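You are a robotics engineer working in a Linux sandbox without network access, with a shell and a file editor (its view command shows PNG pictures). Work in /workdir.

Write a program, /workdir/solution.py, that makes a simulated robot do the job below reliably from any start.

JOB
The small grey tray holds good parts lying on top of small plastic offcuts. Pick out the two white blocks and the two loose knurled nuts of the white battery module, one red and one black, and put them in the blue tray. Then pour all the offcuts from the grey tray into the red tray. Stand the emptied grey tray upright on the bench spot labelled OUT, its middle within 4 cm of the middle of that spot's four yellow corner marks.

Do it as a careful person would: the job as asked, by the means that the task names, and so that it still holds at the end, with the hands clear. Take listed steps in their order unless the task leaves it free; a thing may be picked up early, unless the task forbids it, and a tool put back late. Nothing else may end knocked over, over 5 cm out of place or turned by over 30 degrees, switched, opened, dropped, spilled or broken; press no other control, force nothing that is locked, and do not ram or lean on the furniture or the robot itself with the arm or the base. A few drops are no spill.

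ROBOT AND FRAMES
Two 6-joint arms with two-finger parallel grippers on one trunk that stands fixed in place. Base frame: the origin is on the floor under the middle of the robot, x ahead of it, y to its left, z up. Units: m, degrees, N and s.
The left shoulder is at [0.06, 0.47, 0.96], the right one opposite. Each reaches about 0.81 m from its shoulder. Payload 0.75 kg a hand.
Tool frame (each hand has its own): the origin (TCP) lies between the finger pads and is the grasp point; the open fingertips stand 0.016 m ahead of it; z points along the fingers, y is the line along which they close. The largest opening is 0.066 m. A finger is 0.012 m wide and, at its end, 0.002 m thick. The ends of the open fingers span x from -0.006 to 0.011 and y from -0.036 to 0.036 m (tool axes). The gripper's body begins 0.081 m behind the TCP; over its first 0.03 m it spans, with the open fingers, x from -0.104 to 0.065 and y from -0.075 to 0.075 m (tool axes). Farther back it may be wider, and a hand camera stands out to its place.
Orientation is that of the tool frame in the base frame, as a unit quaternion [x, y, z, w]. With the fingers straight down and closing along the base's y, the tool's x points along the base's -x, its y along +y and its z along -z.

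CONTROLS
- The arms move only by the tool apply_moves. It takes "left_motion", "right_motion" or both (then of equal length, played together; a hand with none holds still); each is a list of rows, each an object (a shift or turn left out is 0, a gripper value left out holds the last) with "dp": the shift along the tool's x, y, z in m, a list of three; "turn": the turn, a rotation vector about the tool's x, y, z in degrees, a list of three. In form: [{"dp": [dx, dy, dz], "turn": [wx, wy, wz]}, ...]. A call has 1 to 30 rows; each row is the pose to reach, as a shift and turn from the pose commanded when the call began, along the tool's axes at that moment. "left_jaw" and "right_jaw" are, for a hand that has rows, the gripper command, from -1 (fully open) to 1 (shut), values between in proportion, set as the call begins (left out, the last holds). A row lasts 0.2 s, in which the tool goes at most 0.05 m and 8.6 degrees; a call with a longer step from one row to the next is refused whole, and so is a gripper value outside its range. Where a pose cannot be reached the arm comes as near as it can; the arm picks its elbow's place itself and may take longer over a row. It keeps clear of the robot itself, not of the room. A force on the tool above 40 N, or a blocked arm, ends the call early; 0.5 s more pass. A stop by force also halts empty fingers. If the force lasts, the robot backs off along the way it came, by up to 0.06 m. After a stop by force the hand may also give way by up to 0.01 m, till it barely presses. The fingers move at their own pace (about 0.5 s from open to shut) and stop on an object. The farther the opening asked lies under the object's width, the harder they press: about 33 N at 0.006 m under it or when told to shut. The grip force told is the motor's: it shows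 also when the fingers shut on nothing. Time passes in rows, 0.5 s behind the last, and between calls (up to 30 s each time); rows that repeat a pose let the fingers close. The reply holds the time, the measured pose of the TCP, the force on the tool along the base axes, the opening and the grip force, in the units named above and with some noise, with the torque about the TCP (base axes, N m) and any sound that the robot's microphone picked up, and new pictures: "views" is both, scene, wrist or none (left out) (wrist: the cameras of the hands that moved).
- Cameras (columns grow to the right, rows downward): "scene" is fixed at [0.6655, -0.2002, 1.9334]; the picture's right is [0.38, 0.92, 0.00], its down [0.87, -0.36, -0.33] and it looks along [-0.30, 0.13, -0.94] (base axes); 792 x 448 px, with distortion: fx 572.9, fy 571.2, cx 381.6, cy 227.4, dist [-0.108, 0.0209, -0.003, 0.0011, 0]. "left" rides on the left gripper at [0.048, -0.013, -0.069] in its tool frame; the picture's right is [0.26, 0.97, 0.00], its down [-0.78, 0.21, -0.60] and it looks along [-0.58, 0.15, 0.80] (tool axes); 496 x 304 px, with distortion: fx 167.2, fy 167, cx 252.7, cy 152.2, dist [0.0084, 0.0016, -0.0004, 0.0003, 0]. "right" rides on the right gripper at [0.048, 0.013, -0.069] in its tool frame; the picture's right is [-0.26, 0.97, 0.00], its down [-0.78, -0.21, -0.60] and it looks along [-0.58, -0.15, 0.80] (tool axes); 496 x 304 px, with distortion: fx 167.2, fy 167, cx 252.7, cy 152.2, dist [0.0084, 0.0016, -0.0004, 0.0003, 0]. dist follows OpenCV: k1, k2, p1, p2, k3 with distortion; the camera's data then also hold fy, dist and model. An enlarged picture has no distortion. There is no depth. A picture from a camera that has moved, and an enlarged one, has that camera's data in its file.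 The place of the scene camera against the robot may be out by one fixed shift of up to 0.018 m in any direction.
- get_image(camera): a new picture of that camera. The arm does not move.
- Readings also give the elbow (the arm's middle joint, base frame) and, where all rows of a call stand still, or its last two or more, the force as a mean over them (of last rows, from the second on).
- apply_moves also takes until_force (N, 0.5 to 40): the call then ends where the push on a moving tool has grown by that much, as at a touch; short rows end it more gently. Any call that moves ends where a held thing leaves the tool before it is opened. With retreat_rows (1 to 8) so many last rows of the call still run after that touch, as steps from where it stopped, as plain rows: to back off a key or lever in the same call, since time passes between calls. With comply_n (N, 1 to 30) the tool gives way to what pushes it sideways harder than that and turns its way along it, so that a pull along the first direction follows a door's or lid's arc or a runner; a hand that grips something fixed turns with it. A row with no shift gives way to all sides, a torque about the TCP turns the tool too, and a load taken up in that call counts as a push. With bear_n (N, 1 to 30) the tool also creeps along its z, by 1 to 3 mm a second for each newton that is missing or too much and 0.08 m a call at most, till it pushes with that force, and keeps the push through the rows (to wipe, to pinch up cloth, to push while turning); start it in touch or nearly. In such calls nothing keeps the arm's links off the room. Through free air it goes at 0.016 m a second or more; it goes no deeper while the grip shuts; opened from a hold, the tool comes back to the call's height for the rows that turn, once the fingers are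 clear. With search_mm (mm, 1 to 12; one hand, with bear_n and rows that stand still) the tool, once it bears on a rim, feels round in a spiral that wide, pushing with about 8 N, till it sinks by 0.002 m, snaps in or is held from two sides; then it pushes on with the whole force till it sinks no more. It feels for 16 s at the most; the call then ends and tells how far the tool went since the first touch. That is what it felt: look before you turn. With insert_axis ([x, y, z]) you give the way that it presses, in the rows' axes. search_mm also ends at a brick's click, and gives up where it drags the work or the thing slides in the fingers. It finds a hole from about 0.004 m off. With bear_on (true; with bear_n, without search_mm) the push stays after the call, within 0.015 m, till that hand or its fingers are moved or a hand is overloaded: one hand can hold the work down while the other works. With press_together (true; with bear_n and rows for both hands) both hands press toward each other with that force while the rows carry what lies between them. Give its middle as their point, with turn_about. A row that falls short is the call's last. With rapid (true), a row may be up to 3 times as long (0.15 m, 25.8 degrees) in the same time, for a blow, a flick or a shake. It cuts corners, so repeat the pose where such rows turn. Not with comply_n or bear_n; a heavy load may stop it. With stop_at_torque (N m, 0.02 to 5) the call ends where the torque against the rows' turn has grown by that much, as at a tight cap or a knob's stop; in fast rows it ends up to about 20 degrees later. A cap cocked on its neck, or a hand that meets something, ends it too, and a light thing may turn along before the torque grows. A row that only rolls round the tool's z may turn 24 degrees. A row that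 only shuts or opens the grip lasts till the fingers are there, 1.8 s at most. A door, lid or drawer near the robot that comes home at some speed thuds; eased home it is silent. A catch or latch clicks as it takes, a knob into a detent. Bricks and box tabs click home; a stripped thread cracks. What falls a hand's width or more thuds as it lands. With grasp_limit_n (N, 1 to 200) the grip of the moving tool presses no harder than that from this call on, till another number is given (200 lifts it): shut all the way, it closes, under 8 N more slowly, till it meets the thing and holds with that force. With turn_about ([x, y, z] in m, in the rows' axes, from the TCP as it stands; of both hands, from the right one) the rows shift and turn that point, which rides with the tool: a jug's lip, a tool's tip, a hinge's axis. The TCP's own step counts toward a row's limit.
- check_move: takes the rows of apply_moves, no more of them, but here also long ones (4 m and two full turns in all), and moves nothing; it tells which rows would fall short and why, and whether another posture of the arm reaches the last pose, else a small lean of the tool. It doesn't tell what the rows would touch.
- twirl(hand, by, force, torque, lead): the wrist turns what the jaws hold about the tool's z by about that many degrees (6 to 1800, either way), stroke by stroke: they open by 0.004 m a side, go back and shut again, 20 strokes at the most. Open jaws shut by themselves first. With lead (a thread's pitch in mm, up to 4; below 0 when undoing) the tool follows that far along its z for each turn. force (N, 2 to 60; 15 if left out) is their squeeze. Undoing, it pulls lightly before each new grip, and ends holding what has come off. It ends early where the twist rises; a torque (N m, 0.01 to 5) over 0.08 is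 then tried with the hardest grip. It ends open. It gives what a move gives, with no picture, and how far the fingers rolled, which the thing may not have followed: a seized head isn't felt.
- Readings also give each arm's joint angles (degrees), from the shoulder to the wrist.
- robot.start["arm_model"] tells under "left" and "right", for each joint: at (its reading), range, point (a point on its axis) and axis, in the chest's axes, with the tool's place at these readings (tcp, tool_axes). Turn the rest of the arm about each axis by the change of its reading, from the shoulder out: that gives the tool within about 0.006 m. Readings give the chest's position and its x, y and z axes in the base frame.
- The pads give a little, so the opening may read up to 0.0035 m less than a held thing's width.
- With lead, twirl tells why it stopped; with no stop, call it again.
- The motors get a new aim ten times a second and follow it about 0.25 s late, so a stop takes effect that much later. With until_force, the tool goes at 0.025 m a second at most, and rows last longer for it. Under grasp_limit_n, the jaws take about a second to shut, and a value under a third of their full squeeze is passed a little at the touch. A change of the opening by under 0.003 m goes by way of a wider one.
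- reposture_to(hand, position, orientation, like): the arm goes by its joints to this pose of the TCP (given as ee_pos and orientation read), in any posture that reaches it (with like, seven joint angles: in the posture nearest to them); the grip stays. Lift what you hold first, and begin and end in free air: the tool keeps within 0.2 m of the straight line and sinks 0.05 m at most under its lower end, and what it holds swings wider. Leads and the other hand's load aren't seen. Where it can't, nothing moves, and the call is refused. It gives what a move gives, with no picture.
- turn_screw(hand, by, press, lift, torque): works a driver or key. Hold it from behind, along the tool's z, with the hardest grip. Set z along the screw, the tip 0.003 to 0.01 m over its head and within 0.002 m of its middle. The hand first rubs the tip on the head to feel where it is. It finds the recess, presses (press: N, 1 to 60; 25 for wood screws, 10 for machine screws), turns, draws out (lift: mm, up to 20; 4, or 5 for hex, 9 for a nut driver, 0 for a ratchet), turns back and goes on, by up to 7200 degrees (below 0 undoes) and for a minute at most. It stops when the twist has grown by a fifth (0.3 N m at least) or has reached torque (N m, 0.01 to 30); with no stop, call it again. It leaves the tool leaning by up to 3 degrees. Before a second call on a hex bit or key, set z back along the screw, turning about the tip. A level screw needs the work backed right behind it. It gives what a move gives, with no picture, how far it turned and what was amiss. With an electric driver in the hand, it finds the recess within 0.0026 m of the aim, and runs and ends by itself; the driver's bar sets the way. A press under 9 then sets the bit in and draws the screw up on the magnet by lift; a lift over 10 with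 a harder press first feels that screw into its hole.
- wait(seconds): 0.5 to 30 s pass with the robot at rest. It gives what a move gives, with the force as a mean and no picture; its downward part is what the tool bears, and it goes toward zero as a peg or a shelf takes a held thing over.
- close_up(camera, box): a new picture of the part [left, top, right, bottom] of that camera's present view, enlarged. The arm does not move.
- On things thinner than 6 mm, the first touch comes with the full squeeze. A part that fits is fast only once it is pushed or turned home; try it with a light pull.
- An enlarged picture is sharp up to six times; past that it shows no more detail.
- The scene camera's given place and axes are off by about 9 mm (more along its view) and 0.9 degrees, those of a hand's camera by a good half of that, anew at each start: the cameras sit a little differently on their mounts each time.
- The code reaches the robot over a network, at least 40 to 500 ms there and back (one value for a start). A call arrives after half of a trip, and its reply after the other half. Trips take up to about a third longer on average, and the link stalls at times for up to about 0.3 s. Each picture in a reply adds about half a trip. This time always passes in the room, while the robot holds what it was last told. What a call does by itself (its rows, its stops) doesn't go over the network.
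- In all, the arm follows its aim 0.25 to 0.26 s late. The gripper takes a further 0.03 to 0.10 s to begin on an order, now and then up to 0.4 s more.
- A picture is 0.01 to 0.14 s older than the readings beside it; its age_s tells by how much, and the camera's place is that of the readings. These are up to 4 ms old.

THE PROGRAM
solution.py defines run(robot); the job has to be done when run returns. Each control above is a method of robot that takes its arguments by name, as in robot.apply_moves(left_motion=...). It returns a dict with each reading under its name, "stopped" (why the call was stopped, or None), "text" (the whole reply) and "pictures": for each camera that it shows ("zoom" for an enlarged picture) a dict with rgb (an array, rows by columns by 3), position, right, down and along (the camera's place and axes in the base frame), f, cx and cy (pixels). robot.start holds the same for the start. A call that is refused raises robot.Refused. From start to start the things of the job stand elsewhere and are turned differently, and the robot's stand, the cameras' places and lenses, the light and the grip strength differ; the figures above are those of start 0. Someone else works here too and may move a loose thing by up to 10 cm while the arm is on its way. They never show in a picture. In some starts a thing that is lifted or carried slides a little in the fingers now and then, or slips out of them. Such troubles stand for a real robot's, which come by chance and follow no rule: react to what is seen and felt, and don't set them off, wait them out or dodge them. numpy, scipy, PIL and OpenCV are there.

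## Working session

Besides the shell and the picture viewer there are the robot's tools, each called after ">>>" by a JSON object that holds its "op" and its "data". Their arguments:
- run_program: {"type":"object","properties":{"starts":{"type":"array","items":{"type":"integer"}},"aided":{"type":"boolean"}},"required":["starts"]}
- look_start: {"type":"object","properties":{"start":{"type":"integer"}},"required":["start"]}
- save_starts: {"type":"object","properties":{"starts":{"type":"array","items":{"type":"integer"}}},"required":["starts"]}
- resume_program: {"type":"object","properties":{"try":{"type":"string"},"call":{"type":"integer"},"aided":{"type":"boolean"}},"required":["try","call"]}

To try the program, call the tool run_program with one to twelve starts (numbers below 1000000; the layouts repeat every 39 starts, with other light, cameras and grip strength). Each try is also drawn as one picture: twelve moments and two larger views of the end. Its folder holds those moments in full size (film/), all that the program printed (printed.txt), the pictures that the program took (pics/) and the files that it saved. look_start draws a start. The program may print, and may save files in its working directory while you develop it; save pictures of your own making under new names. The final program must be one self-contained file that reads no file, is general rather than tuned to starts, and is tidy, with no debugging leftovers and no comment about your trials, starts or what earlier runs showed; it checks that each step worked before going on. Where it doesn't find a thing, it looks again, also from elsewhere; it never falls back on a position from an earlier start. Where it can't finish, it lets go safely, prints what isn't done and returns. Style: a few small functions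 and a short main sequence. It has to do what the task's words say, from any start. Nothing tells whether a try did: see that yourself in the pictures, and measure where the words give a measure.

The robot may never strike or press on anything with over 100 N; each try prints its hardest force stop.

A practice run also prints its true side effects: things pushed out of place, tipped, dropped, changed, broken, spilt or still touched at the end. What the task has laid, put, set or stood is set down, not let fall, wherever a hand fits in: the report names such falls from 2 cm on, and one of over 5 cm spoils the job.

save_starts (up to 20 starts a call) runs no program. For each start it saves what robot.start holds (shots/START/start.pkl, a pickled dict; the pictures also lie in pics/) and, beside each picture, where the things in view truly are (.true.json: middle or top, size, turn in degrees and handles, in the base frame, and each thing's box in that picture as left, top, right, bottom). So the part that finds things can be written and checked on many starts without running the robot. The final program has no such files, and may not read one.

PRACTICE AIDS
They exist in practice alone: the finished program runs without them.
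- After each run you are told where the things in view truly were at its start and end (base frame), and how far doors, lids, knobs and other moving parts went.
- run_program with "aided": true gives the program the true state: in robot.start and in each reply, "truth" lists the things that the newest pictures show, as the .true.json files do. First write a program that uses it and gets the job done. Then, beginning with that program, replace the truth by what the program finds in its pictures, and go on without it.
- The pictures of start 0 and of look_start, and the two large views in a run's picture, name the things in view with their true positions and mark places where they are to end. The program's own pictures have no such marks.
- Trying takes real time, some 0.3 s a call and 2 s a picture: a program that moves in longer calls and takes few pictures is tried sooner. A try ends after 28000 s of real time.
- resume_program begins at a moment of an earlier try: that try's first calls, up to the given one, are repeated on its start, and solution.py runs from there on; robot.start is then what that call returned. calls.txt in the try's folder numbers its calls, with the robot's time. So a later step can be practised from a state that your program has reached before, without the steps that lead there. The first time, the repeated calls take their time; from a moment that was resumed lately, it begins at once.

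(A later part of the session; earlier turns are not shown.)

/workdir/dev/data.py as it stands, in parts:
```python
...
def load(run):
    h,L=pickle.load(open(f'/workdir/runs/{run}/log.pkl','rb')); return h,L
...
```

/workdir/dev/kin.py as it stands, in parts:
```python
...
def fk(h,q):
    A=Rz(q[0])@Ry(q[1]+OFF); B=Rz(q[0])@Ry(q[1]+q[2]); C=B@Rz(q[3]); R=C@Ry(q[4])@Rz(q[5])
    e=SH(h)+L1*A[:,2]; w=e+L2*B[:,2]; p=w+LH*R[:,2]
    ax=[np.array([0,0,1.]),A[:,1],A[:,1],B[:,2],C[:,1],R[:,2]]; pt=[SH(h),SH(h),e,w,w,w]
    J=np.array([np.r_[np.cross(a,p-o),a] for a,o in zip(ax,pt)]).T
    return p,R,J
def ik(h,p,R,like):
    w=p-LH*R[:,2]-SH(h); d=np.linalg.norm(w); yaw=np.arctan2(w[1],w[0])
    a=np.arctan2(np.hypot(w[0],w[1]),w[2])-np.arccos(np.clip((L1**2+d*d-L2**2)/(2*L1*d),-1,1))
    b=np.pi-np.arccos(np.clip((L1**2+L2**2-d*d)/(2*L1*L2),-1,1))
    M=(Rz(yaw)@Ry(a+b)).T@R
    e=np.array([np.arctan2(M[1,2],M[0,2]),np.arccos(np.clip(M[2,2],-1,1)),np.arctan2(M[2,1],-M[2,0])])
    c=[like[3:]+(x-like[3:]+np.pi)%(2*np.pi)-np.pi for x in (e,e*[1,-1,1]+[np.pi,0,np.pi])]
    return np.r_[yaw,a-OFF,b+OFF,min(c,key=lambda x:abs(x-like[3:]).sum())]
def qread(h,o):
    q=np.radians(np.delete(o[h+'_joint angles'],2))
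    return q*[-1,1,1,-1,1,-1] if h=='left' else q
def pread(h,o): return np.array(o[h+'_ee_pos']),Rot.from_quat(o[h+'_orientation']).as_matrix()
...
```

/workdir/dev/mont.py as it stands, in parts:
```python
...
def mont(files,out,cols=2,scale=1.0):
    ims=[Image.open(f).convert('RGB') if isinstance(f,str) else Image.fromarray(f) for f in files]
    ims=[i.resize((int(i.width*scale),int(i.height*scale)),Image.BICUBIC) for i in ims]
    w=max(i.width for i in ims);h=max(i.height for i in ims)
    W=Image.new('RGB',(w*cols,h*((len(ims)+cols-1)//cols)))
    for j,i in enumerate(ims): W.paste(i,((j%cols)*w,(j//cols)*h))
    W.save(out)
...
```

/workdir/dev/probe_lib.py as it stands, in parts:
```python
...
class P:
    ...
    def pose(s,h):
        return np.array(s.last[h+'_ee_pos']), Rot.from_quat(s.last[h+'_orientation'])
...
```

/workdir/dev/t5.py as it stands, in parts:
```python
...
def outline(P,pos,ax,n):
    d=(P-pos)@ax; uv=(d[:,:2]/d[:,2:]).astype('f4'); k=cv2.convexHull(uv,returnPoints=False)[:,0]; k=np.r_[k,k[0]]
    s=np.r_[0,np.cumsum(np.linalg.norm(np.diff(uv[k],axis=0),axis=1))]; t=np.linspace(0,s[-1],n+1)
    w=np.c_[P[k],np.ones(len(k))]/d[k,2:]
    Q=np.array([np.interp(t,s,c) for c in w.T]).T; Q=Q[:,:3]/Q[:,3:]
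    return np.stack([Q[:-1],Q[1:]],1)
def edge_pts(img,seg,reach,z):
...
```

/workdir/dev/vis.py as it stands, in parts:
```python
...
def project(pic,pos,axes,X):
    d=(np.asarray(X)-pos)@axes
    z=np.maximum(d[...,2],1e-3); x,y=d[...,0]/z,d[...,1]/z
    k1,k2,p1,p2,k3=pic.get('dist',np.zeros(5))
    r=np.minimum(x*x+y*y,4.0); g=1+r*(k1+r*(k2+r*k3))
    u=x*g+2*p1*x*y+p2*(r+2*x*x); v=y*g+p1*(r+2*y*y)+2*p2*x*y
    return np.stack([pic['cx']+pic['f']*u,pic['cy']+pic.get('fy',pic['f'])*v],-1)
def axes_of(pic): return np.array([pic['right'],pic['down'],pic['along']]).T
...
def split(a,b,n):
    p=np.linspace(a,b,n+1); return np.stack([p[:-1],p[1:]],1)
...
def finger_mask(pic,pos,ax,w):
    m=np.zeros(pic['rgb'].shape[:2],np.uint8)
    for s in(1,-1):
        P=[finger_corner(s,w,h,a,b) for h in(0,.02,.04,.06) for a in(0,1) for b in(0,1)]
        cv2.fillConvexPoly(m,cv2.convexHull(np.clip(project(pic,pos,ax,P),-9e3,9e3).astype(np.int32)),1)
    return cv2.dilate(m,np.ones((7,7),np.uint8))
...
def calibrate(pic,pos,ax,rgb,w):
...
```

```bash
cd /workdir && cat > dev/t6.py <<'E'
import sys; sys.path.insert(0,'/workdir/dev')
from kin import *; from data import *
np.set_printoptions(precision=2,suppress=True,linewidth=200)
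for run in RUNS[:3]+RUNS[3:]:
    h,L=load(run); print(run,h); prev=None
    for tag,cmd,o in L:
        if h+'_ee_pos' not in o: continue
        q=qread(h,o)
        if cmd is None: prev=q; continue
        qc=ik(h,*cmd,q); p,R=pread(h,o)
        qq=ik(h,p,R,q)
        print('%-4s'%tag,'move',np.round(np.degrees(qc-prev)).astype(int),'err',np.degrees(qq-qc),'dp',np.round((p-cmd[0])*1000,1),'F',o[h+'_ft_force'])
        prev=qc
E
python3 dev/t6.py
```

```text
005_start1 left
repo move [  2  28 -22   0  -7   2] err [-0.05 -0.3   1.57 -0.13 -0.39 -0.09] dp [-2.1  1.  -5.2] F [-16.4, 15.3, -9.6]
a    move [ 2  3 -1  0 -2  2] err [-0.15  0.1   1.03 -0.1  -0.07 -0.07] dp [-2.4  0.  -6. ] F [-17.6, 17.5, -8.2]
b    move [  0  -3  16   0 -12   0] err [-0.07  2.55  0.56 -0.12 -0.28 -0.08] dp [ -0.5  -1.  -25.9] F [20.6, -21.3, 4.3]
c    move [ 1  3  3  0 -6  1] err [-0.22  0.01  0.52  0.   -0.04 -0.22] dp [-2.6 -0.2 -2.8] F [1.4, -2.2, 5.7]
d    move [ 2 -9  8  0  1 92] err [-0.1   2.71 -0.08  0.2  -0.   -0.34] dp [  1.1  -1.2 -22.9] F [17.3, -15.9, 2.9]
e    move [ 0  1  7  0 -7  0] err [-0.01  1.77  0.8   0.07 -0.51 -0.19] dp [ -1.3   1.4 -19.3] F [14.1, -12.4, 2.6]
f    move [ -3   6 -18   0  12 -93] err [ 0.14  0.41  0.52 -0.01  0.04  0.36] dp [-0.2  1.9 -6.4] F [-9.9, 10.9, -2.5]
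g    move [ -3   9 -16   0   7 -93] err [ 0.15  0.05  1.19  0.08 -0.66  0.33] dp [ 0.9  1.6 -6.6] F [-18.2, 22.1, -8.8]
h    move [ 0 -2 11  0 -9  0] err [ 0.19  2.36  0.33 -0.03 -0.05  0.27] dp [  0.3   2.2 -24. ] F [18.4, -20.2, 4.2]
i    move [ 3 -7  5  0  2 93] err [-0.18  2.86 -0.08 -0.05  0.14 -0.07] dp [ -0.5  -2.1 -25.4] F [19.5, -21.6, 3.4]
j    move [-24 -12  32  47 -29 -40] err [ 0.33  2.4   0.19 -0.46 -0.17  0.19] dp [  1.6   0.6 -23.3] F [7.0, -18.7, -1.0]
k    move [ 3  4  0  2 -5 -1] err [-0.12  0.25  0.11 -0.51  0.11  0.28] dp [-2.2  0.  -4. ] F [-2.9, 4.8, 2.9]
l    move [ 12   9 -22 -53 -10  95] err [-0.19  0.44  0.56  0.39  0.05 -0.33] dp [-2.  1. -9.] F [-13.0, 17.5, -2.0]
m    move [ 19  -8  15  18 -17 -27] err [-0.23  2.56  0.29 -0.1   0.32  0.27] dp [ -2.4  -1.3 -30.6] F [15.5, -12.7, -0.5]
n    move [-10   7 -25 -14  62 -27] err [0.16 0.4  0.4  0.23 0.09 0.18] dp [ 0.7  2.5 -5.7] F [-15.4, 17.6, -6.1]
repo move [0 0 0 0 0 0] err [0.12 0.42 0.37 0.23 0.11 0.14] dp [ 0.5  2.2 -5.7] F [-15.1, 17.5, -7.2]
005_start15 left
repo move [ -3  42 -39   0  -3  -3] err [ 0.11 -0.36  1.92  0.03 -0.5   0.24] dp [-1.2  2.4 -6.3] F [-19.2, 16.6, -10.6]
a    move [ 1  4 -3  0 -1  1] err [-0.22 -0.41  1.89 -0.05 -0.5  -0.24] dp [-3.3 -0.2 -5.7] F [-20.6, 14.5, -9.5]
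b    move [  0  -4  17   0 -13   0] err [-0.09  2.49  0.23  0.12  0.28 -0.08] dp [ -0.6   0.  -23.8] F [23.4, -19.4, 4.9]
c    move [ 1  3  2  0 -5  1] err [-0.12  0.64 -0.62  0.02  0.71 -0.12] dp [-0.9 -0.6 -2.7] F [-4.8, 2.1, 2.6]
d    move [ 2 -9  8  0  1 92] err [-0.22  2.79 -0.38  0.08  0.02 -0.22] dp [  1.2  -2.9 -22.4] F [20.1, -15.2, 3.2]
e    move [ 0  0  7  0 -7  0] err [-0.02  2.54 -0.62 -0.01  0.64 -0.02] dp [ -0.2  -0.1 -18.9] F [17.4, -11.7, 2.8]
f    move [ -3   5 -17   0  11 -93] err [ 0.24  0.38  0.57 -0.2   0.06  0.34] dp [-0.4  2.2 -6.4] F [-19.6, 16.8, -8.6]
g    move [ -3   8 -14   0   6 -93] err [-0.03  0.21  1.02 -0.05 -0.31  0.12] dp [-1.3  0.5 -7.2] F [-20.5, 19.5, -7.5]
h    move [ 0 -2 11  0 -9  0] err [-0.03  2.7  -1.1  -0.04  1.05  0.13] dp [ -0.6   0.  -19.8] F [17.8, -16.6, 3.7]
i    move [ 3 -6  3  0  3 93] err [-0.07  2.67  0.27 -0.14  0.02 -0.31] dp [ -0.4  -1.1 -25.6] F [5.6, -5.4, -4.3]
j    move [-23 -18  41  47 -38 -44] err [ 0.26  2.06  0.31 -0.8  -0.02  0.54] dp [ -0.1   1.4 -21.5] F [9.7, -17.0, -1.3]
k    move [ 3  5 -1  2 -5 -1] err [-0.2   0.21  0.33 -0.9   0.52  0.71] dp [-4.   1.4 -5.8] F [-9.2, 12.6, -0.6]
l    move [ 11  11 -26 -59  -3 101] err [-0.06  0.38  0.52  0.25  0.26 -0.45] dp [-1.8  1.8 -8.4] F [-15.6, 16.3, -3.9]
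m    move [ 19  -3   7  13 -15 -22] err [-0.27  1.32  0.13 -0.    0.94  0.15] dp [ -3.4  -1.5 -17.9] F [-11.7, 6.2, -3.6]
n    move [-10   5 -21  -3  61 -34] err [ 0.06  0.82 -0.06  0.29  0.19  0.43] dp [ 1.   1.2 -7.1] F [-18.3, 15.8, -6.5]
repo move [0 0 0 0 0 0] err [ 0.1   0.92 -0.11  0.12  0.15  0.34] dp [ 1.1  0.8 -7.8] F [8.1, -5.5, 6.4]
005_start18 left
repo move [ -3  20  -7   0 -13  -3] err [ 0.14  0.25  0.85 -0.01  0.36  0.37] dp [-0.9  3.  -6.4] F [-13.9, 17.7, -10.5]
a    move [ 2  2  0  0 -2  2] err [-0.22  0.25  0.59  0.03  0.63 -0.1 ] dp [-3.5  1.5 -5.1] F [-13.7, 16.4, -7.9]
b    move [  0  -1  11   0 -10   0] err [-0.19  1.17  0.56  0.01 -0.11 -0.19] dp [ -1.8  -0.2 -12.8] F [9.5, -13.4, 6.0]
c    move [ 1  3  3  0 -6  1] err [-0.19  0.11  0.11  0.13  0.28 -0.2 ] dp [-1.8  0.3 -1.5] F [3.2, -5.3, 6.9]
d    move [ 1 -9  6  0  3 91] err [ 0.04  2.26  0.02 -0.09 -0.1  -0.12] dp [  1.   -1.1 -18.1] F [14.7, -17.1, 3.5]
e    move [ 0  1  6  0 -7  0] err [-0.    1.12 -0.61  0.07  0.64 -0.18] dp [ 0.5 -0.2 -5.8] F [6.8, -7.0, 5.8]
f    move [ -3   5 -15   0  10 -93] err [ 0.22  0.29  0.94  0.08 -0.24  0.45] dp [ 0.1  3.2 -7.3] F [-13.8, 18.3, -8.0]
g    move [ -3   7 -11   0   4 -93] err [ 0.01  0.3   0.98  0.11 -0.34  0.02] dp [-0.7  1.7 -7.8] F [-16.1, 22.0, -9.3]
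h    move [ 0  0  8  0 -8  0] err [ 0.03  0.3  -0.    0.08 -0.06  0.03] dp [ 0.6  0.2 -2.7] F [4.3, -4.3, 6.8]
i    move [ 3 -7  4  0  3 93] err [-0.04  2.53  0.06 -0.04 -0.32 -0.27] dp [  1.   -2.  -21.7] F [12.0, -15.5, 1.4]
j    move [-26  -7  22  47 -20 -42] err [-0.09  1.22 -0.21 -0.6   0.14  0.28] dp [ -1.7  -1.4 -10.3] F [3.7, -9.1, 2.3]
k    move [ 4  4  1  2 -6 -1] err [-0.3   0.43  0.11 -0.38  0.27  0.02] dp [-3.2  0.  -5.1] F [-0.8, -1.4, 4.4]
l    move [ 13   6 -17 -50 -18  95] err [-0.28  0.18  1.38  0.45 -0.48 -0.66] dp [ -3.6   2.4 -10.8] F [-12.3, 19.9, -5.1]
m    move [ 20  -9  17  21 -15 -30] err [-0.44  2.56 -0.12  0.5   0.48 -0.67] dp [ -1.7  -2.7 -25.7] F [5.5, -5.0, -2.6]
n    move [-11   6 -23 -21  59 -22] err [0.12 0.04 0.95 0.15 0.08 0.34] dp [-1.2  3.8 -5.3] F [-13.8, 19.2, -7.5]
repo move [0 0 0 0 0 0] err [0.1  0.48 0.62 0.14 0.12 0.33] dp [-0.5  2.7 -7.3] F [-14.0, 17.7, -7.9]
005_start3 right
repo move [ -1  35 -30   0  -5  -1] err [0.16 0.08 1.14 0.06 0.08 0.06] dp [-2.7 -0.6 -6.3] F [-16.7, -17.8, -10.6]
a    move [-2  3 -1  0 -2 -2] err [0.14 0.37 0.81 0.02 0.11 0.04] dp [-2.  -0.1 -7.4] F [-18.6, -17.1, -9.6]
b    move [  0  -3  16   0 -12   0] err [-0.01  2.77 -0.19  0.04  0.17 -0.01] dp [  0.9   1.  -24. ] F [19.3, 20.6, 4.9]
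c    move [-1  3  3  0 -6 -1] err [ 0.28  0.58 -0.3  -0.    0.36  0.28] dp [-2.   1.7 -3.8] F [2.3, 3.8, 5.8]
d    move [  4   6 -19   0  13  94] err [-0.17  0.48  0.55 -0.06  0.01 -0.34] dp [ 0.6 -2.  -7.3] F [-6.9, -8.8, -1.9]
e    move [ 0 -2 11  0 -9  0] err [0.01 2.12 0.3  0.03 0.1  0.01] dp [ -1.3  -1.2 -21.6] F [17.2, 18.8, 4.3]
f    move [ -3  -7   5   0   2 -93] err [ 0.03  2.33  0.68  0.12 -0.51  0.04] dp [  0.    1.  -24.6] F [18.1, 19.8, 1.8]
g    move [ -3  -6  11   0  -4 -93] err [ 0.3   2.56 -0.15  0.03  0.23  0.3 ] dp [ -1.1   2.7 -21.2] F [16.9, 17.8, 3.9]
h    move [ 0  1  7  0 -7  0] err [ 0.3   1.93  0.14 -0.07  0.34  0.31] dp [ -3.1   0.3 -17.2] F [14.6, 12.7, 1.9]
i    move [  3   6 -18   0  12  93] err [-0.18  0.39  0.77  0.01 -0.35 -0.3 ] dp [ 0.5 -1.8 -7.5] F [-16.1, -17.7, -6.7]
j    move [ 17 -31  59 -50 -39  43] err [-0.24  2.12 -0.63  0.74  0.53 -0.82] dp [  1.6   0.6 -13.2] F [6.3, 13.1, -1.0]
k    move [-4  5  0 -3 -7  3] err [ 0.38  0.38 -0.13  0.48  0.55 -0.33] dp [-2.6  0.8 -3. ] F [-2.1, -0.4, 5.1]
l    move [-20 -11   6  27 -11 -45] err [ 0.54  1.72  0.01 -0.03  0.27  0.58] dp [ -2.2   2.8 -13. ] F [9.7, 10.5, 1.2]
m    move [  2  38 -54   9   2 -21] err [-0.15  0.27  0.78  0.16  0.25 -0.05] dp [-1.4 -3.2 -9.6] F [-15.5, -15.4, -2.8]
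n    move [  5  -1 -11  18  55  21] err [ 0.02  1.38  1.69 -0.3  -0.96 -0.11] dp [ -0.3  -1.6 -21.2] F [-0.1, -0.6, -4.2]
repo move [0 0 0 0 0 0] err [ 0.02  1.34  1.06 -0.3  -0.44 -0.12] dp [ -0.1  -1.4 -17.5] F [-8.1, -9.7, -7.9]
```

>>> {"op": "save_starts", "data": {"starts": [39,40,41,42,43,44,45,46,47,48,49,50,51,52,53,54,55,56,57,58]}}

```text
shots/39: start.pkl, pics/000_scene.true.json, pics/000_right.true.json, pics/000_left.true.json
shots/40: start.pkl, pics/000_scene.true.json, pics/000_right.true.json, pics/000_left.true.json
shots/41: start.pkl, pics/000_scene.true.json, pics/000_right.true.json, pics/000_left.true.json
shots/42: start.pkl, pics/000_scene.true.json, pics/000_right.true.json, pics/000_left.true.json
shots/43: start.pkl, pics/000_scene.true.json, pics/000_right.true.json, pics/000_left.true.json
shots/44: start.pkl, pics/000_scene.true.json, pics/000_right.true.json, pics/000_left.true.json
shots/45: start.pkl, pics/000_scene.true.json, pics/000_right.true.json, pics/000_left.true.json
shots/46: start.pkl, pics/000_scene.true.json, pics/000_right.true.json, pics/000_left.true.json
shots/47: start.pkl, pics/000_scene.true.json, pics/000_right.true.json, pics/000_left.true.json
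shots/48: start.pkl, pics/000_scene.true.json, pics/000_right.true.json, pics/000_left.true.json
shots/49: start.pkl, pics/000_scene.true.json, pics/000_right.true.json, pics/000_left.true.json
shots/50: start.pkl, pics/000_scene.true.json, pics/000_right.true.json, pics/000_left.true.json
shots/51: start.pkl, pics/000_scene.true.json, pics/000_right.true.json, pics/000_left.true.json
shots/52: start.pkl, pics/000_scene.true.json, pics/000_right.true.json, pics/000_left.true.json
shots/53: start.pkl, pics/000_scene.true.json, pics/000_right.true.json, pics/000_left.true.json
shots/54: start.pkl, pics/000_scene.true.json, pics/000_right.true.json, pics/000_left.true.json
shots/55: start.pkl, pics/000_scene.true.json, pics/000_right.true.json, pics/000_left.true.json
shots/56: start.pkl, pics/000_scene.true.json, pics/000_right.true.json, pics/000_left.true.json
shots/57: start.pkl, pics/000_scene.true.json, pics/000_right.true.json, pics/000_left.true.json
shots/58: start.pkl, pics/000_scene.true.json, pics/000_right.true.json, pics/000_left.true.json
```

>>> {"op": "save_starts", "data": {"starts": [59,60,61,62,63,64,65,66,67,68,69,70,71,72,73,74,75,76,77]}}

```text
shots/59: start.pkl, pics/000_scene.true.json, pics/000_right.true.json, pics/000_left.true.json
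shots/60: start.pkl, pics/000_scene.true.json, pics/000_right.true.json, pics/000_left.true.json
shots/61: start.pkl, pics/000_scene.true.json, pics/000_right.true.json, pics/000_left.true.json
shots/62: start.pkl, pics/000_scene.true.json, pics/000_right.true.json, pics/000_left.true.json
shots/63: start.pkl, pics/000_scene.true.json, pics/000_right.true.json, pics/000_left.true.json
shots/64: start.pkl, pics/000_scene.true.json, pics/000_right.true.json, pics/000_left.true.json
shots/65: start.pkl, pics/000_scene.true.json, pics/000_right.true.json, pics/000_left.true.json
shots/66: start.pkl, pics/000_scene.true.json, pics/000_right.true.json, pics/000_left.true.json
shots/67: start.pkl, pics/000_scene.true.json, pics/000_right.true.json, pics/000_left.true.json
shots/68: start.pkl, pics/000_scene.true.json, pics/000_right.true.json, pics/000_left.true.json
shots/69: start.pkl, pics/000_scene.true.json, pics/000_right.true.json, pics/000_left.true.json
shots/70: start.pkl, pics/000_scene.true.json, pics/000_right.true.json, pics/000_left.true.json
shots/71: start.pkl, pics/000_scene.true.json, pics/000_right.true.json, pics/000_left.true.json
shots/72: start.pkl, pics/000_scene.true.json, pics/000_right.true.json, pics/000_left.true.json
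shots/73: start.pkl, pics/000_scene.true.json, pics/000_right.true.json, pics/000_left.true.json
shots/74: start.pkl, pics/000_scene.true.json, pics/000_right.true.json, pics/000_left.true.json
shots/75: start.pkl, pics/000_scene.true.json, pics/000_right.true.json, pics/000_left.true.json
shots/76: start.pkl, pics/000_scene.true.json, pics/000_right.true.json, pics/000_left.true.json
shots/77: start.pkl, pics/000_scene.true.json, pics/000_right.true.json, pics/000_left.true.json
```

```bash
cd /workdir && cat > dev/t7.py <<'E'
import sys,json; sys.path.insert(0,'/workdir/dev')
from kin import *; from vis import *; from mont import mont
ims=[];P=[]
for i in range(78):
    s=pickle.load(open(f'shots/{i}/start.pkl','rb')); pic=s['pictures']['scene']
    P.append(np.r_[pic['position'],pic['f']])
    if i in (3,7,12,22,30,38,41,45,50,55,60,66):
        xs=np.arange(.15,.9,.003); ys=np.arange(-.7,1.0,.003)
        G=np.stack(np.meshgrid(xs,ys,[.88],indexing='ij'),-1)[:,:,0]
        uv=project(pic,pic['position'],axes_of(pic),G).astype('f4')
        ims.append(cv2.remap(pic['rgb'],uv[...,0],uv[...,1],cv2.INTER_LINEAR))
P=np.array(P); print(P.min(0),P.max(0)); print(np.round(P[:39,:2],2).tolist()); print(np.round(P[39:45],2).tolist())
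mont(ims,'dev/a.png',3,1)
E
python3 dev/t7.py
```

```text
[ 1.1950e-01 -4.0110e-01  1.4165e+00  4.3500e+02] [  0.766    0.8359   2.0474 572.9   ]
[[0.67, -0.2], [0.61, 0.08], [0.56, -0.13], [0.58, -0.4], [0.66, 0.01], [0.64, -0.12], [0.66, -0.24], [0.71, 0.03], [0.56, 0.31], [0.59, -0.06], [0.58, 0.11], [0.68, 0.3], [0.49, -0.06], [0.59, -0.03], [0.34, 0.13], [0.64, 0.1], [0.5, -0.17], [0.53, -0.07], [0.12, -0.1], [0.66, 0.25], [0.59, -0.02], [0.77, 0.32], [0.65, 0.11], [0.64, -0.03], [0.38, 0.12], [0.49, 0.09], [0.54, -0.13], [0.42, 0.0], [0.51, -0.06], [0.65, 0.31], [0.54, -0.02], [0.66, -0.05], [0.51, -0.19], [0.7, -0.07], [0.6, 0.15], [0.54, 0.16], [0.66, 0.16], [0.59, 0.03], [0.4, 0.16]]
[[0.48, 0.84, 1.42, 510.1], [0.44, -0.26, 1.96, 502.7], [0.55, -0.06, 1.97, 523.8], [0.64, 0.04, 1.98, 538.4], [0.68, 0.25, 1.99, 572.9], [0.51, 0.3, 2.0, 442.5]]
```

View /workdir/dev/a.png

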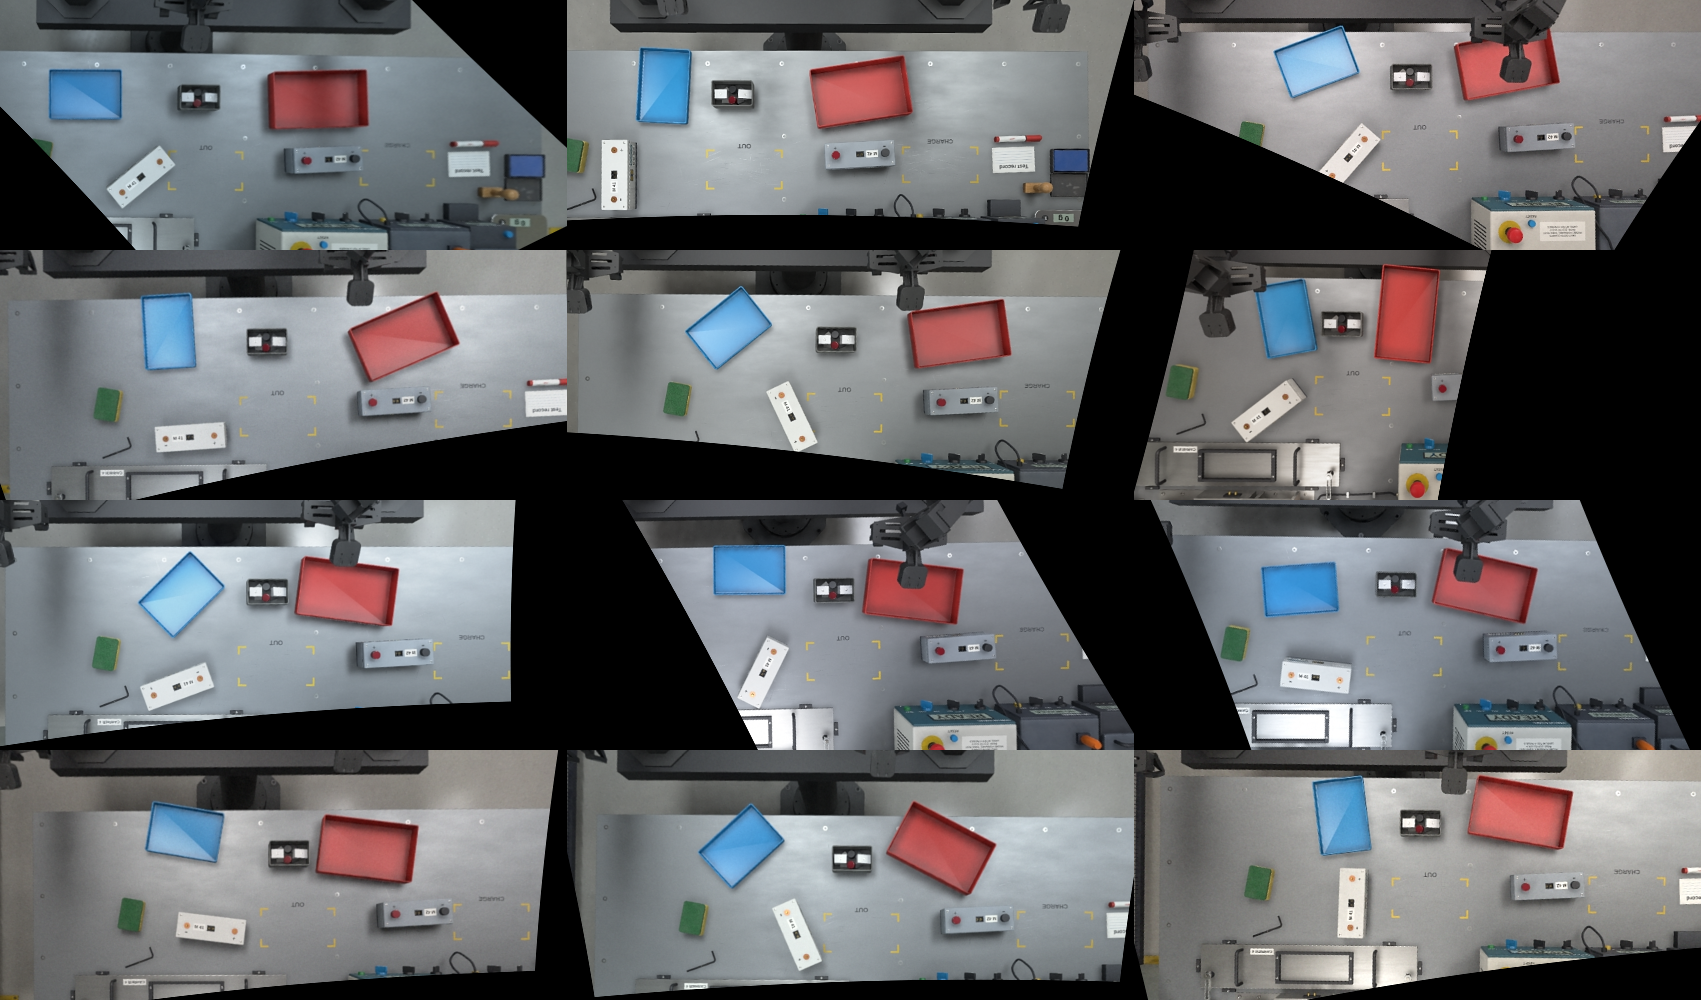

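```bash
cd /workdir && cat > dev/t7.py <<'E'
import sys,json; sys.path.insert(0,'/workdir/dev')
from kin import *; from vis import *; from mont import mont
ims=[];P=[]
for i in range(78):
    s=pickle.load(open(f'shots/{i}/start.pkl','rb')); pic=s['pictures']['scene']
    T={t['name']:t for t in json.load(open(f'/workdir/shots/{i}/pics/000_scene.true.json'))['things']}
    if pic['along'][2]>-.9 or pic['position'][2]<1.8 or pic['position'][0]<.3 or len(T)<7:
        print(i,pic['position'],pic['along'],pic['f'],[n for n in('scrap tray','busbar tray','reject tray','outfeed spot') if n not in T]); ims.append(pic['rgb'])
print(len(ims))
mont(ims[:9],'dev/a.png',3,.7)
for i in range(39):
    A,B=[{t['name']:t for t in json.load(open(f'/workdir/shots/{j}/pics/000_scene.true.json'))['things']} for j in(i,i+39)]
    d=[n for n in A if n in B and A[n].get('centre')!=B[n].get('centre')]
    if d: print(i,d,[(A[n].get('centre'),B[n].get('centre')) for n in d[:1]])
E
python3 dev/t7.py
```

```text
18 [ 0.1195 -0.1035  2.0059] [ 0.165   0.1744 -0.9708] 558.5 []
21 [0.766  0.3189 1.9498] [-0.3829 -0.2158 -0.8982] 504.0 []
39 [0.4814 0.8359 1.4165] [ 0.0019 -0.8425 -0.5387] 510.1 []
48 [0.2024 0.0946 1.9583] [ 0.2298 -0.0518 -0.9719] 572.9 []
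4
0 ['busbar tray', 'knurled terminal nut', 'plastic offcut'] [([0.444, -0.067, 0.89], None)]
5 ['knurled terminal nut'] [([0.454, 0.149, 0.894], [0.654, 0.45, 0.946])]
8 ['knurled terminal nut'] [([0.404, 0.099, 0.894], [0.604, 0.4, 0.946])]
15 ['knurled terminal nut'] [([0.654, 0.45, 0.946], [0.454, 0.149, 0.894])]
16 ['knurled terminal nut'] [([0.654, 0.45, 0.946], [0.454, 0.149, 0.894])]
18 ['busbar tray', 'knurled terminal nut'] [([0.353, -0.094, 0.89], None)]
21 ['plastic offcut'] [([0.485, 0.17, 0.887], [0.455, 0.17, 0.887])]
23 ['knurled terminal nut'] [([0.654, 0.45, 0.946], [0.454, 0.149, 0.894])]
27 ['busbar tray'] [(None, [0.348, -0.084, 0.89])]
31 ['busbar tray'] [([0.37, -0.097, 0.89], None)]
37 ['knurled terminal nut'] [([0.546, 0.19, 0.946], [0.354, -0.251, 0.894])]
```

View /workdir/dev/a.png

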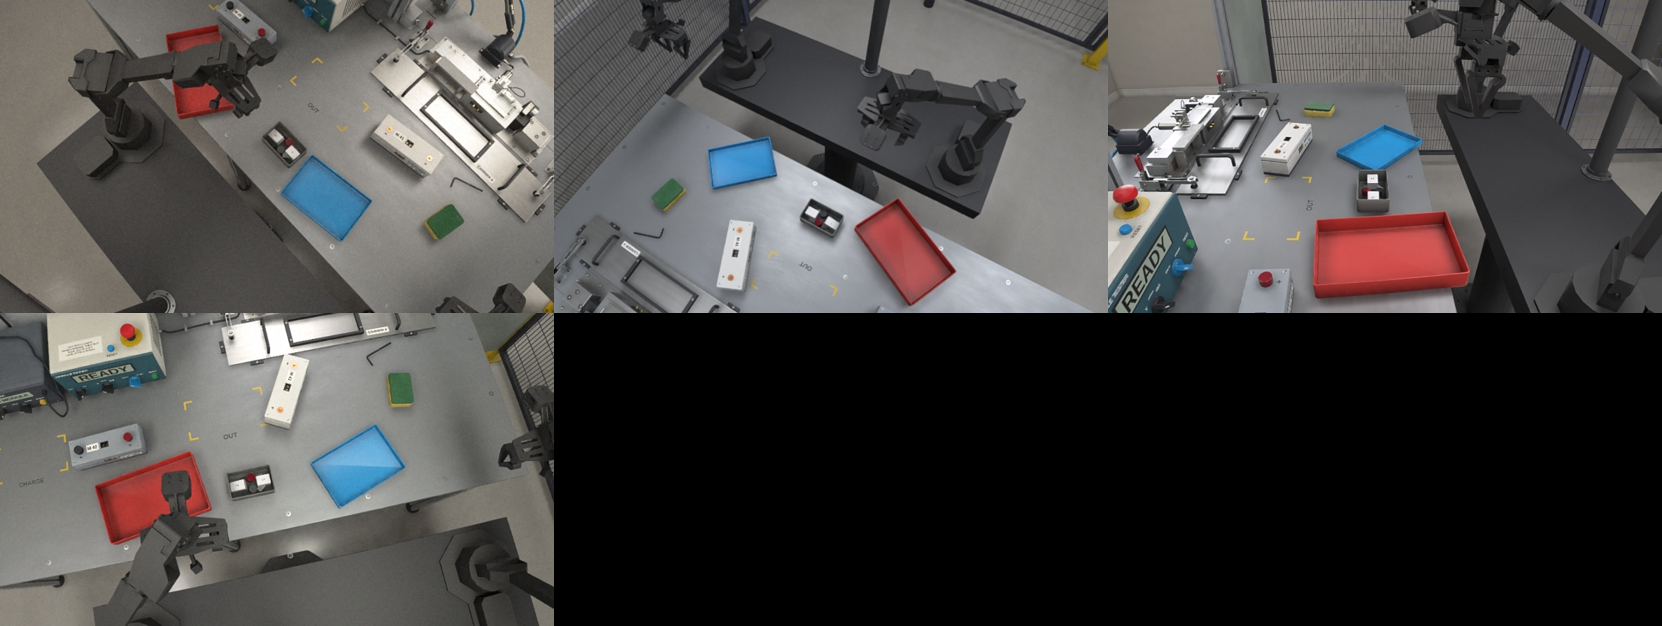

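```bash
cd /workdir && cat > dev/see.py <<'E'
import numpy as np, cv2
BENCH=.88
UP=np.array([0,0,1.])
GREY,BLUE,RED=(.12,.075,.04),(.22,.15,.02),(.28,.17,.04)
def rot(v): return cv2.Rodrigues(np.asarray(v,float))[0]
def spin(a): return rot(UP*a)
def sample(img,uv,outside=np.nan):
    m=uv.reshape(uv.shape[0],-1,2).astype('f4')
    return cv2.remap(img,m[...,0],m[...,1],cv2.INTER_LINEAR,borderValue=(outside,)*4).reshape(uv.shape[:-1]+img.shape[2:])
class View:
    def __init__(s,pic,pos=None,axes=None):
        s.pic=pic
        s.pos=np.array(pic['position']) if pos is None else pos
        s.axes=np.array([pic['right'],pic['down'],pic['along']]).T if axes is None else axes
        s.log=np.log(cv2.GaussianBlur(pic['rgb'].astype('f4'),(0,0),.8)+8)
    def pixels(s,X):
        d=(X-s.pos)@s.axes; pic=s.pic
        z=np.maximum(d[...,2],1e-3); x,y=d[...,0]/z,d[...,1]/z
        k1,k2,p1,p2,k3=pic.get('dist',np.zeros(5))
        r=np.minimum(x*x+y*y,4.0); g=1+r*(k1+r*(k2+r*k3))
        u=x*g+2*p1*x*y+p2*(r+2*x*x); v=y*g+p1*(r+2*y*y)+2*p2*x*y
        return np.stack([pic['cx']+pic['f']*u,pic['cy']+pic.get('fy',pic['f'])*v],-1)
    def at(s,img,X): return sample(img,s.pixels(X))
    def channel(s,name):
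        r,g,b=np.moveaxis(s.log,2,0)
        return {'red':r-np.maximum(g,b),'blue':np.minimum(b-r,2*(b-g)+.1),'yellow':np.minimum(r,g)-b,'dark':-s.log.max(2),'olive':.3*r+.7*g-b}[name]
def grid(centre,half,step,z):
    xs,ys=[c+step*np.arange(-round(h/step),round(h/step)+1) for c,h in zip(centre,np.broadcast_to(half,2))]
    return np.stack(np.meshgrid(xs,ys,[z],indexing='ij'),-1)[:,:,0]
def search(view,cues,size,centre,half,step):
    pad=int(np.hypot(*size[:2])/2/step)+4
    G=grid(centre,np.add(half,pad*step),step,BENCH); C=G[pad:-pad,pad:-pad]
    planes=[cv2.blur(np.dstack([view.at(c,G+UP*h) for c in cues]),(2,2)) if 0 else np.dstack([view.at(c,G+UP*h) for c in cues]) for h in(0,size[2])]
    def shifted(P,d):
        i,j=np.round(d[:2]/step).astype(int)+pad
        return P[i:i+C.shape[0],j:j+C.shape[1]]
    best=(-9,None)
    for yaw in np.radians(np.arange(0,180,5)):
        sides=[]
        for k in range(4):
            n,t=spin(yaw+k*np.pi/2).T[:2]; out,along=size[k%2]/2,size[1-k%2]
            foot,rim=[sum(np.nan_to_num(np.clip(shifted(P,n*(out-1.4*step)+t*a)-shifted(P,n*(out+1.4*step)+t*a),-1,1)).mean(2) for a in np.linspace(-.42,.42,5)*along)/5 for P in planes]
            sides.append(np.where((view.pos-C)@n>out,foot,rim))
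        score=(np.sum(sides,0)+np.min(sides,0))/5
        k=np.unravel_index(score.argmax(),score.shape)
        if score[k]>best[0]: best=(score[k],np.r_[C[k][:2],yaw])
    return best
def shell(size,rc=.005):
    L,W,H=size; a=np.radians([0,30,60,90])
    return np.array([[sx*(L/2-rc+(rc-inset)*np.cos(t)),sy*(W/2-rc+(rc-inset)*np.sin(t)),z] for sx in(1,-1) for sy in(1,-1) for t in a for inset,z in((.0015,H),(.0004,H-.0004),(0,H-.0015),(0,.0015),(.0015,0))])
def placed(P,pose): return P@spin(pose[2]).T+[pose[0],pose[1],BENCH]
E
cat > dev/t8.py <<'E'
import sys,json,pickle,time; sys.path.insert(0,'/workdir/dev')
from see import *
np.set_printoptions(precision=3,suppress=True,linewidth=200)
R=[]
for i in range(78):
    s=pickle.load(open(f'shots/{i}/start.pkl','rb')); v=View(s['pictures']['scene'])
    T={t['name']:t for t in json.load(open(f'/workdir/shots/{i}/pics/000_scene.true.json'))['things'] if 'centre' in t}
    t0=time.time(); row=[]
    for name,size,cues,step in(('scrap tray',GREY,[v.channel('dark')/.5],.004),('busbar tray',BLUE,[np.clip(v.channel('blue'),0,.6)/.3],.006),('reject tray',RED,[np.clip(v.channel('red'),0,.8)/.5],.006)):
        sc,p=search(v,cues,size,(.48,0),(.28,.7),step)
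        row+=[sc,*(p[:2]-T[name]['centre'][:2]),(np.degrees(p[2])-T[name]['yaw']+90)%180-90]
    R.append(row)
    if np.abs(np.array(row)[[1,2,5,6,9,10]]).max()>.045 or min(row[::4])<.6: print(i,np.array(row),time.time()-t0)
R=np.array(R); print(R.min(0)); print(R.max(0)); print(time.time()-t0)
E
python3 dev/t8.py
```

```text
Traceback (most recent call last):
  File "/workdir/dev/t8.py", line 11, in <module>
    row+=[sc,*(p[:2]-T[name]['centre'][:2]),(np.degrees(p[2])-T[name]['yaw']+90)%180-90]
                     ~^^^^^^
KeyError: 'busbar tray'
```

```bash
cd /workdir && python3 - <<'E'
import json,numpy as np
# truth table per layout, merged over the two saved starts of each
TR={}
for i in range(78):
    for cam in('scene','left','right'):
        for t in json.load(open(f'/workdir/shots/{i}/pics/000_{cam}.true.json'))['things']:
            c=t.get('centre',t.get('top'))
            TR.setdefault(i%39,{}).setdefault(t['name'],[c[0],c[1],t.get('yaw',0)])
import pickle; pickle.dump(TR,open('dev/layouts.pkl','wb'))
print(TR[0]); print([ (i,n) for i in TR for n in('scrap tray','busbar tray','reject tray','outfeed spot') if n not in TR[i]])
E
sed -i "s/^    T={t\['name'\].*/    T=TR[i%39]/; s/T\[name\]\['centre'\]\[:2\]/T[name][:2]/; s/T\[name\]\['yaw'\]/T[name][2]/; s/^R=\[\]/R=[]; TR=pickle.load(open('dev\/layouts.pkl','rb'))/" dev/t8.py && python3 dev/t8.py
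```

```text
{'spacer block': [0.47, 0.116, 90.0], 'busbar tray': [0.444, -0.067, 48.0], 'knurled terminal nut': [0.486, 0.148, 89.0], 'scrap tray': [0.47, 0.15, 90.0], 'reject tray': [0.446, 0.347, -175.0], 'plastic offcut': [0.485, 0.125, 90.0], 'outfeed spot': [0.69, 0.18, 90.0]}
[]
45 [ 0.665 -0.176 -0.164 10.     1.     0.    -0.001  1.     0.748 -0.008 -0.015  3.   ] 0.6739227771759033
63 [ 0.705  0.01  -0.004  5.     1.    -0.002  0.001  0.     0.477  0.01  -0.003 -1.   ] 0.7051291465759277
[ 0.638 -0.176 -0.164 -5.     0.879 -0.024 -0.026 -5.     0.477 -0.024 -0.029 -4.   ]
[ 0.921  0.034  0.034 10.     1.     0.03   0.035  3.     1.     0.035  0.039  5.   ]
0.7082631587982178
```

```bash
cd /workdir && cat > dev/t9.py <<'E'
import sys,json,pickle,time; sys.path.insert(0,'/workdir/dev')
from see import *
np.set_printoptions(precision=2,suppress=True,linewidth=200)
TR=pickle.load(open('dev/layouts.pkl','rb'))
def maps(view,cue,size,centre,half,step,ins,outs):
    pad=int(np.hypot(*size[:2])/2/step)+5
    G=grid(centre,np.add(half,pad*step),step,BENCH); C=G[pad:-pad,pad:-pad]
    planes=[view.at(cue,G+UP*h) for h in(0,size[2])]
    def shifted(P,d):
        i,j=np.round(d[:2]/step).astype(int)+pad
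        return P[i:i+C.shape[0],j:j+C.shape[1]]
    A=[]
    for yaw in np.radians(np.arange(0,180,5)):
        sides=[]
        for k in range(4):
            n,t=spin(yaw+k*np.pi/2).T[:2]; out,along=size[k%2]/2,size[1-k%2]
            foot,rim=[sum(np.nan_to_num(np.clip(shifted(P,n*(out-ins*step)+t*a)-shifted(P,n*(out+outs*step)+t*a),-1,1)) for a in np.linspace(-.42,.42,5)*along)/5 for P in planes]
            sides.append(np.where((view.pos-C)@n>out,foot,rim))
        A.append(sides)
    return C,np.array(A)
R=[]
for i in range(78):
    s=pickle.load(open(f'shots/{i}/start.pkl','rb')); v=View(s['pictures']['scene']); row=[]
    for cap,ins,outs in((.5,1.4,1.4),(.3,1.4,1.4),(.3,1.4,1),(.2,1.4,1.4)):
        C,A=maps(v,v.channel('dark')/cap,GREY,(.48,0),(.28,.7),.004,ins,outs)
        d=np.linalg.norm(C[...,:2]-TR[i%39]['scrap tray'][:2],axis=2)
        for wm in(1,4):
            S=((A.sum(1)+wm*A.min(1))/(4+wm)).max(0); row+=[S[d<.05].max(),S[d<.05].max()-S[d>.08].max()]
    R.append(row)
R=np.array(R); print(np.sort(R,0)[:5])
E
python3 dev/t9.py
```

```text
[[ 0.64 -0.01  0.57 -0.02  0.78  0.03  0.71  0.01  0.76  0.03  0.67  0.04  0.85  0.04  0.81  0.02]
 [ 0.65  0.01  0.58 -0.01  0.81  0.07  0.75  0.03  0.76  0.03  0.68  0.05  0.86  0.05  0.83  0.05]
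 [ 0.67  0.03  0.59  0.01  0.81  0.08  0.75  0.07  0.77  0.07  0.72  0.05  0.88  0.05  0.83  0.06]
 [ 0.67  0.03  0.6   0.02  0.81  0.08  0.76  0.09  0.78  0.08  0.73  0.07  0.89  0.06  0.84  0.07]
 [ 0.68  0.04  0.61  0.02  0.83  0.09  0.77  0.1   0.78  0.08  0.74  0.08  0.89  0.08  0.85  0.07]]
```

```bash
cd /workdir && cat > dev/t10.py <<'E'
import sys; sys.path.insert(0,'/workdir/dev')
from kin import *; from data import *; import vis; from see import *; from t5 import outline,edge_pts
np.set_printoptions(precision=1,suppress=True,linewidth=200)
TR=pickle.load(open('dev/layouts.pkl','rb')); OUT={}
for run in RUNS:
    h,L=load(run); s=L[0][2]; p,R=pread(h,s); c=s['pictures'][h]; T=TR[int(run.split('start')[1])%39]
    mx=np.max([o['pictures'][h]['rgb'] for t,_,o in L if t in('a','start')],0)
    mp,ma,qual=vis.calibrate(c,R.T@(c['position']-p),R.T@vis.axes_of(c),mx,s[h+'_width'])
    models=[(placed(shell(sz,rc),[*T[n][:2],np.radians(T[n][2])]),ch,least) for n,sz,ch,least,rc in(('scrap tray',GREY,'olive',.008,.005),('busbar tray',BLUE,'blue',.08,.005),('reject tray',RED,'red',.1,.005))]
    x=np.zeros(6); print(run); OUT[run]=[]; sigma=np.array([.01]*3+[.06]*3)
    for tag,cmd,o in L:
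        if h+'_ee_pos' in o: last=o
        if tag in('scene','repo'): continue
        pic=o['pictures'].get(h,o['pictures'].get('zoom')); p,R=pread(h,last); w=last[h+'_width']; q=qread(h,last)
        v=View(pic); mask=vis.finger_mask(pic,mp,ma,w); H,W=mask.shape
        def cam(x): Rr=rot(x[3:])@R; v.pos,v.axes=p+x[:3]+Rr@mp,Rr@ma; return v
        imgs=[v.channel(m[1]) for m in models]; imgs=[imgs[0],np.clip(np.exp(imgs[1]),0,1.8),np.clip(np.exp(imgs[2]),0,2.2)]
        best=None
        for x in (np.zeros(6),x if not OUT[run] else np.median([a[2] for a in OUT[run]],0)):
          for reach in(14,9,5,3,2,2):
            cam(x); Q=[];qq=[];nn=[];wt=[];kind=[]
            for k,((P,ch,least),img) in enumerate(zip(models,imgs)):
                if ((P-v.pos)@v.axes[:,2]).min()<.02: continue
                E=outline(P,v.pos,v.axes,80); seg=v.pixels(E)
                use=((seg>3)&(seg<[W-4,H-4])).all((1,2))&~vis.sample(mask,seg).any(1)
                a,n,st=edge_pts(img,seg,reach,1); ok=use&(st>least)
                Q+=[E[ok]];qq+=[a[ok]];nn+=[n[ok]];wt+=[np.minimum(st/least/2,1)[ok]];kind+=[k]*ok.sum()
            Q,qq,nn,wt=map(np.concatenate,(Q,qq,nn,wt)); cc=max(.5,reach/4)
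            f=lambda x:((cam(x).pixels(Q).mean(1)-qq)*nn).sum(1)
            for it in range(4):
                r=f(x); J=np.array([(f(x+np.eye(6)[k]*sigma[k]*1e-3)-r)*1e3 for k in range(6)]).T
                ww=wt**2/(1+(r/cc)**2)/cc**2; A=J.T@(ww[:,None]*J)
                x=x-sigma*np.linalg.solve(A+np.eye(6),J.T@(ww*r)+x/sigma)
          sc=(abs(r)<.8).sum()
          if best is None or sc>best[0]: best=(sc,x,A/np.outer(sigma,sigma),np.bincount(np.array(kind)[abs(r)<.8],minlength=3),len(r))
        sc,x,A,cnt,n=best
        Jq=fk(h,q)[2]; sd=np.sqrt(np.diag(np.linalg.inv(A+np.diag(1/sigma**2))))
        OUT[run].append((tag,q,x,A,h))
        print(' %-3s'%tag[:3],'dp',x[:3]*1000,'dr',np.degrees(x[3:]),'dq',np.degrees(np.linalg.solve(Jq,x)),cnt,n,'sd %.1f %.2f'%(sd[:3].max()*1e3,np.degrees(sd[3:].max())))
pickle.dump(OUT,open('dev/t10.pkl','wb'))
E
python3 dev/t10.py
```

```text
005_start1
 sta dp [-4.6  1.5 -1. ] dr [1.5 0.9 1.6] dq [-0.5  0.4 -0.3  0.3  1.7 -2. ] [28 21 60] 130 sd 1.9 0.37
 a   dp [2.  5.6 0.5] dr [1.  2.6 1.2] dq [ 1.1  2.7 -4.8 -1.3  4.7 -0.5] [63  5 17] 105 sd 0.8 0.30
 b   dp [0.6 6.  1.4] dr [0.4 1.8 1.4] dq [ 0.9  0.4 -1.  -1.1  2.1 -0.5] [61  0 15] 80 sd 0.3 0.23
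 bz  dp [0.4 5.7 1.3] dr [0.4 1.7 1.3] dq [ 0.8  0.4 -1.  -1.   2.  -0.5] [65  0  1] 67 sd 0.2 0.17
 c   dp [0.6 5.3 1.2] dr [0.3 2.1 1.3] dq [ 0.9  0.7 -1.4 -1.3  2.4 -0.4] [40  0 11] 54 sd 0.2 0.26
 cz  dp [0.7 5.3 0.9] dr [0.2 2.1 1.4] dq [ 1.   0.7 -1.3 -1.4  2.3 -0.3] [44  0  0] 44 sd 0.8 0.60
 d   dp [1.  4.6 1.7] dr [1.  2.4 1.6] dq [ 0.8  1.5 -2.8 -0.9  3.8 -0.7] [57 80  0] 160 sd 0.2 0.10
 e   dp [1.2 4.5 1.6] dr [1.1 2.5 1.7] dq [ 0.9  1.4 -2.6 -1.   3.8 -0.7] [35 56  0] 106 sd 0.2 0.09
 ez  dp [1.1 5.2 0.8] dr [0.3 2.9 1.5] dq [ 1.3  1.2 -2.  -1.8  3.2  0.1] [25  0  0] 30 sd 0.4 0.60
 f   dp [0.6 6.2 1.2] dr [0.2 2.1 1.3] dq [ 1.1  0.5 -1.  -1.4  2.2 -0.3] [58  0 16] 88 sd 0.5 0.26
 g   dp [0.5 4.1 1.4] dr [1.1 2.  1.4] dq [ 0.6  2.2 -4.4 -0.8  4.3 -0.9] [46  0 70] 160 sd 0.3 0.21
 h   dp [0.5 3.5 1.7] dr [1.1 1.9 1.6] dq [ 0.6  1.7 -3.3 -0.7  3.8 -1. ] [24  0 48] 110 sd 0.2 0.21
 hz  dp [ 0.9  6.2 -0.3] dr [-2.1  2.2  1.2] dq [ 1.6 -1.4  2.6 -3.  -1.3  0.5] [24  0  0] 34 sd 0.5 0.94
 i   dp [0.2 6.1 1.5] dr [0.  1.6 1.2] dq [ 0.9 -0.  -0.2 -1.2  1.4 -0.4] [61  0 13] 78 sd 0.4 0.24
 j   dp [2.7 8.7 0.5] dr [-0.6 -0.1  2.4] dq [ 0.5 -0.6  1.   0.2  0.7 -2.1] [54  0 20] 94 sd 0.3 0.21
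 k   dp [3.8 8.5 2. ] dr [-0.6  0.6  1.9] dq [ 0.9 -0.7  0.5 -0.8  0.5 -0.6] [45  0 11] 64 sd 0.4 0.27
 l   dp [ 2.   5.6 -3.2] dr [0.5 2.8 1.4] dq [ 0.9  0.5 -1.  -1.6  2.4 -0.6] [ 0 44  0] 44 sd 0.9 0.27Traceback (most recent call last):
  File "/workdir/dev/t10.py", line 28, in <module>
    Q,qq,nn,wt=map(np.concatenate,(Q,qq,nn,wt)); cc=max(.5,reach/4)
    ^^^^^^^^^^
ValueError: need at least one array to concatenate
```

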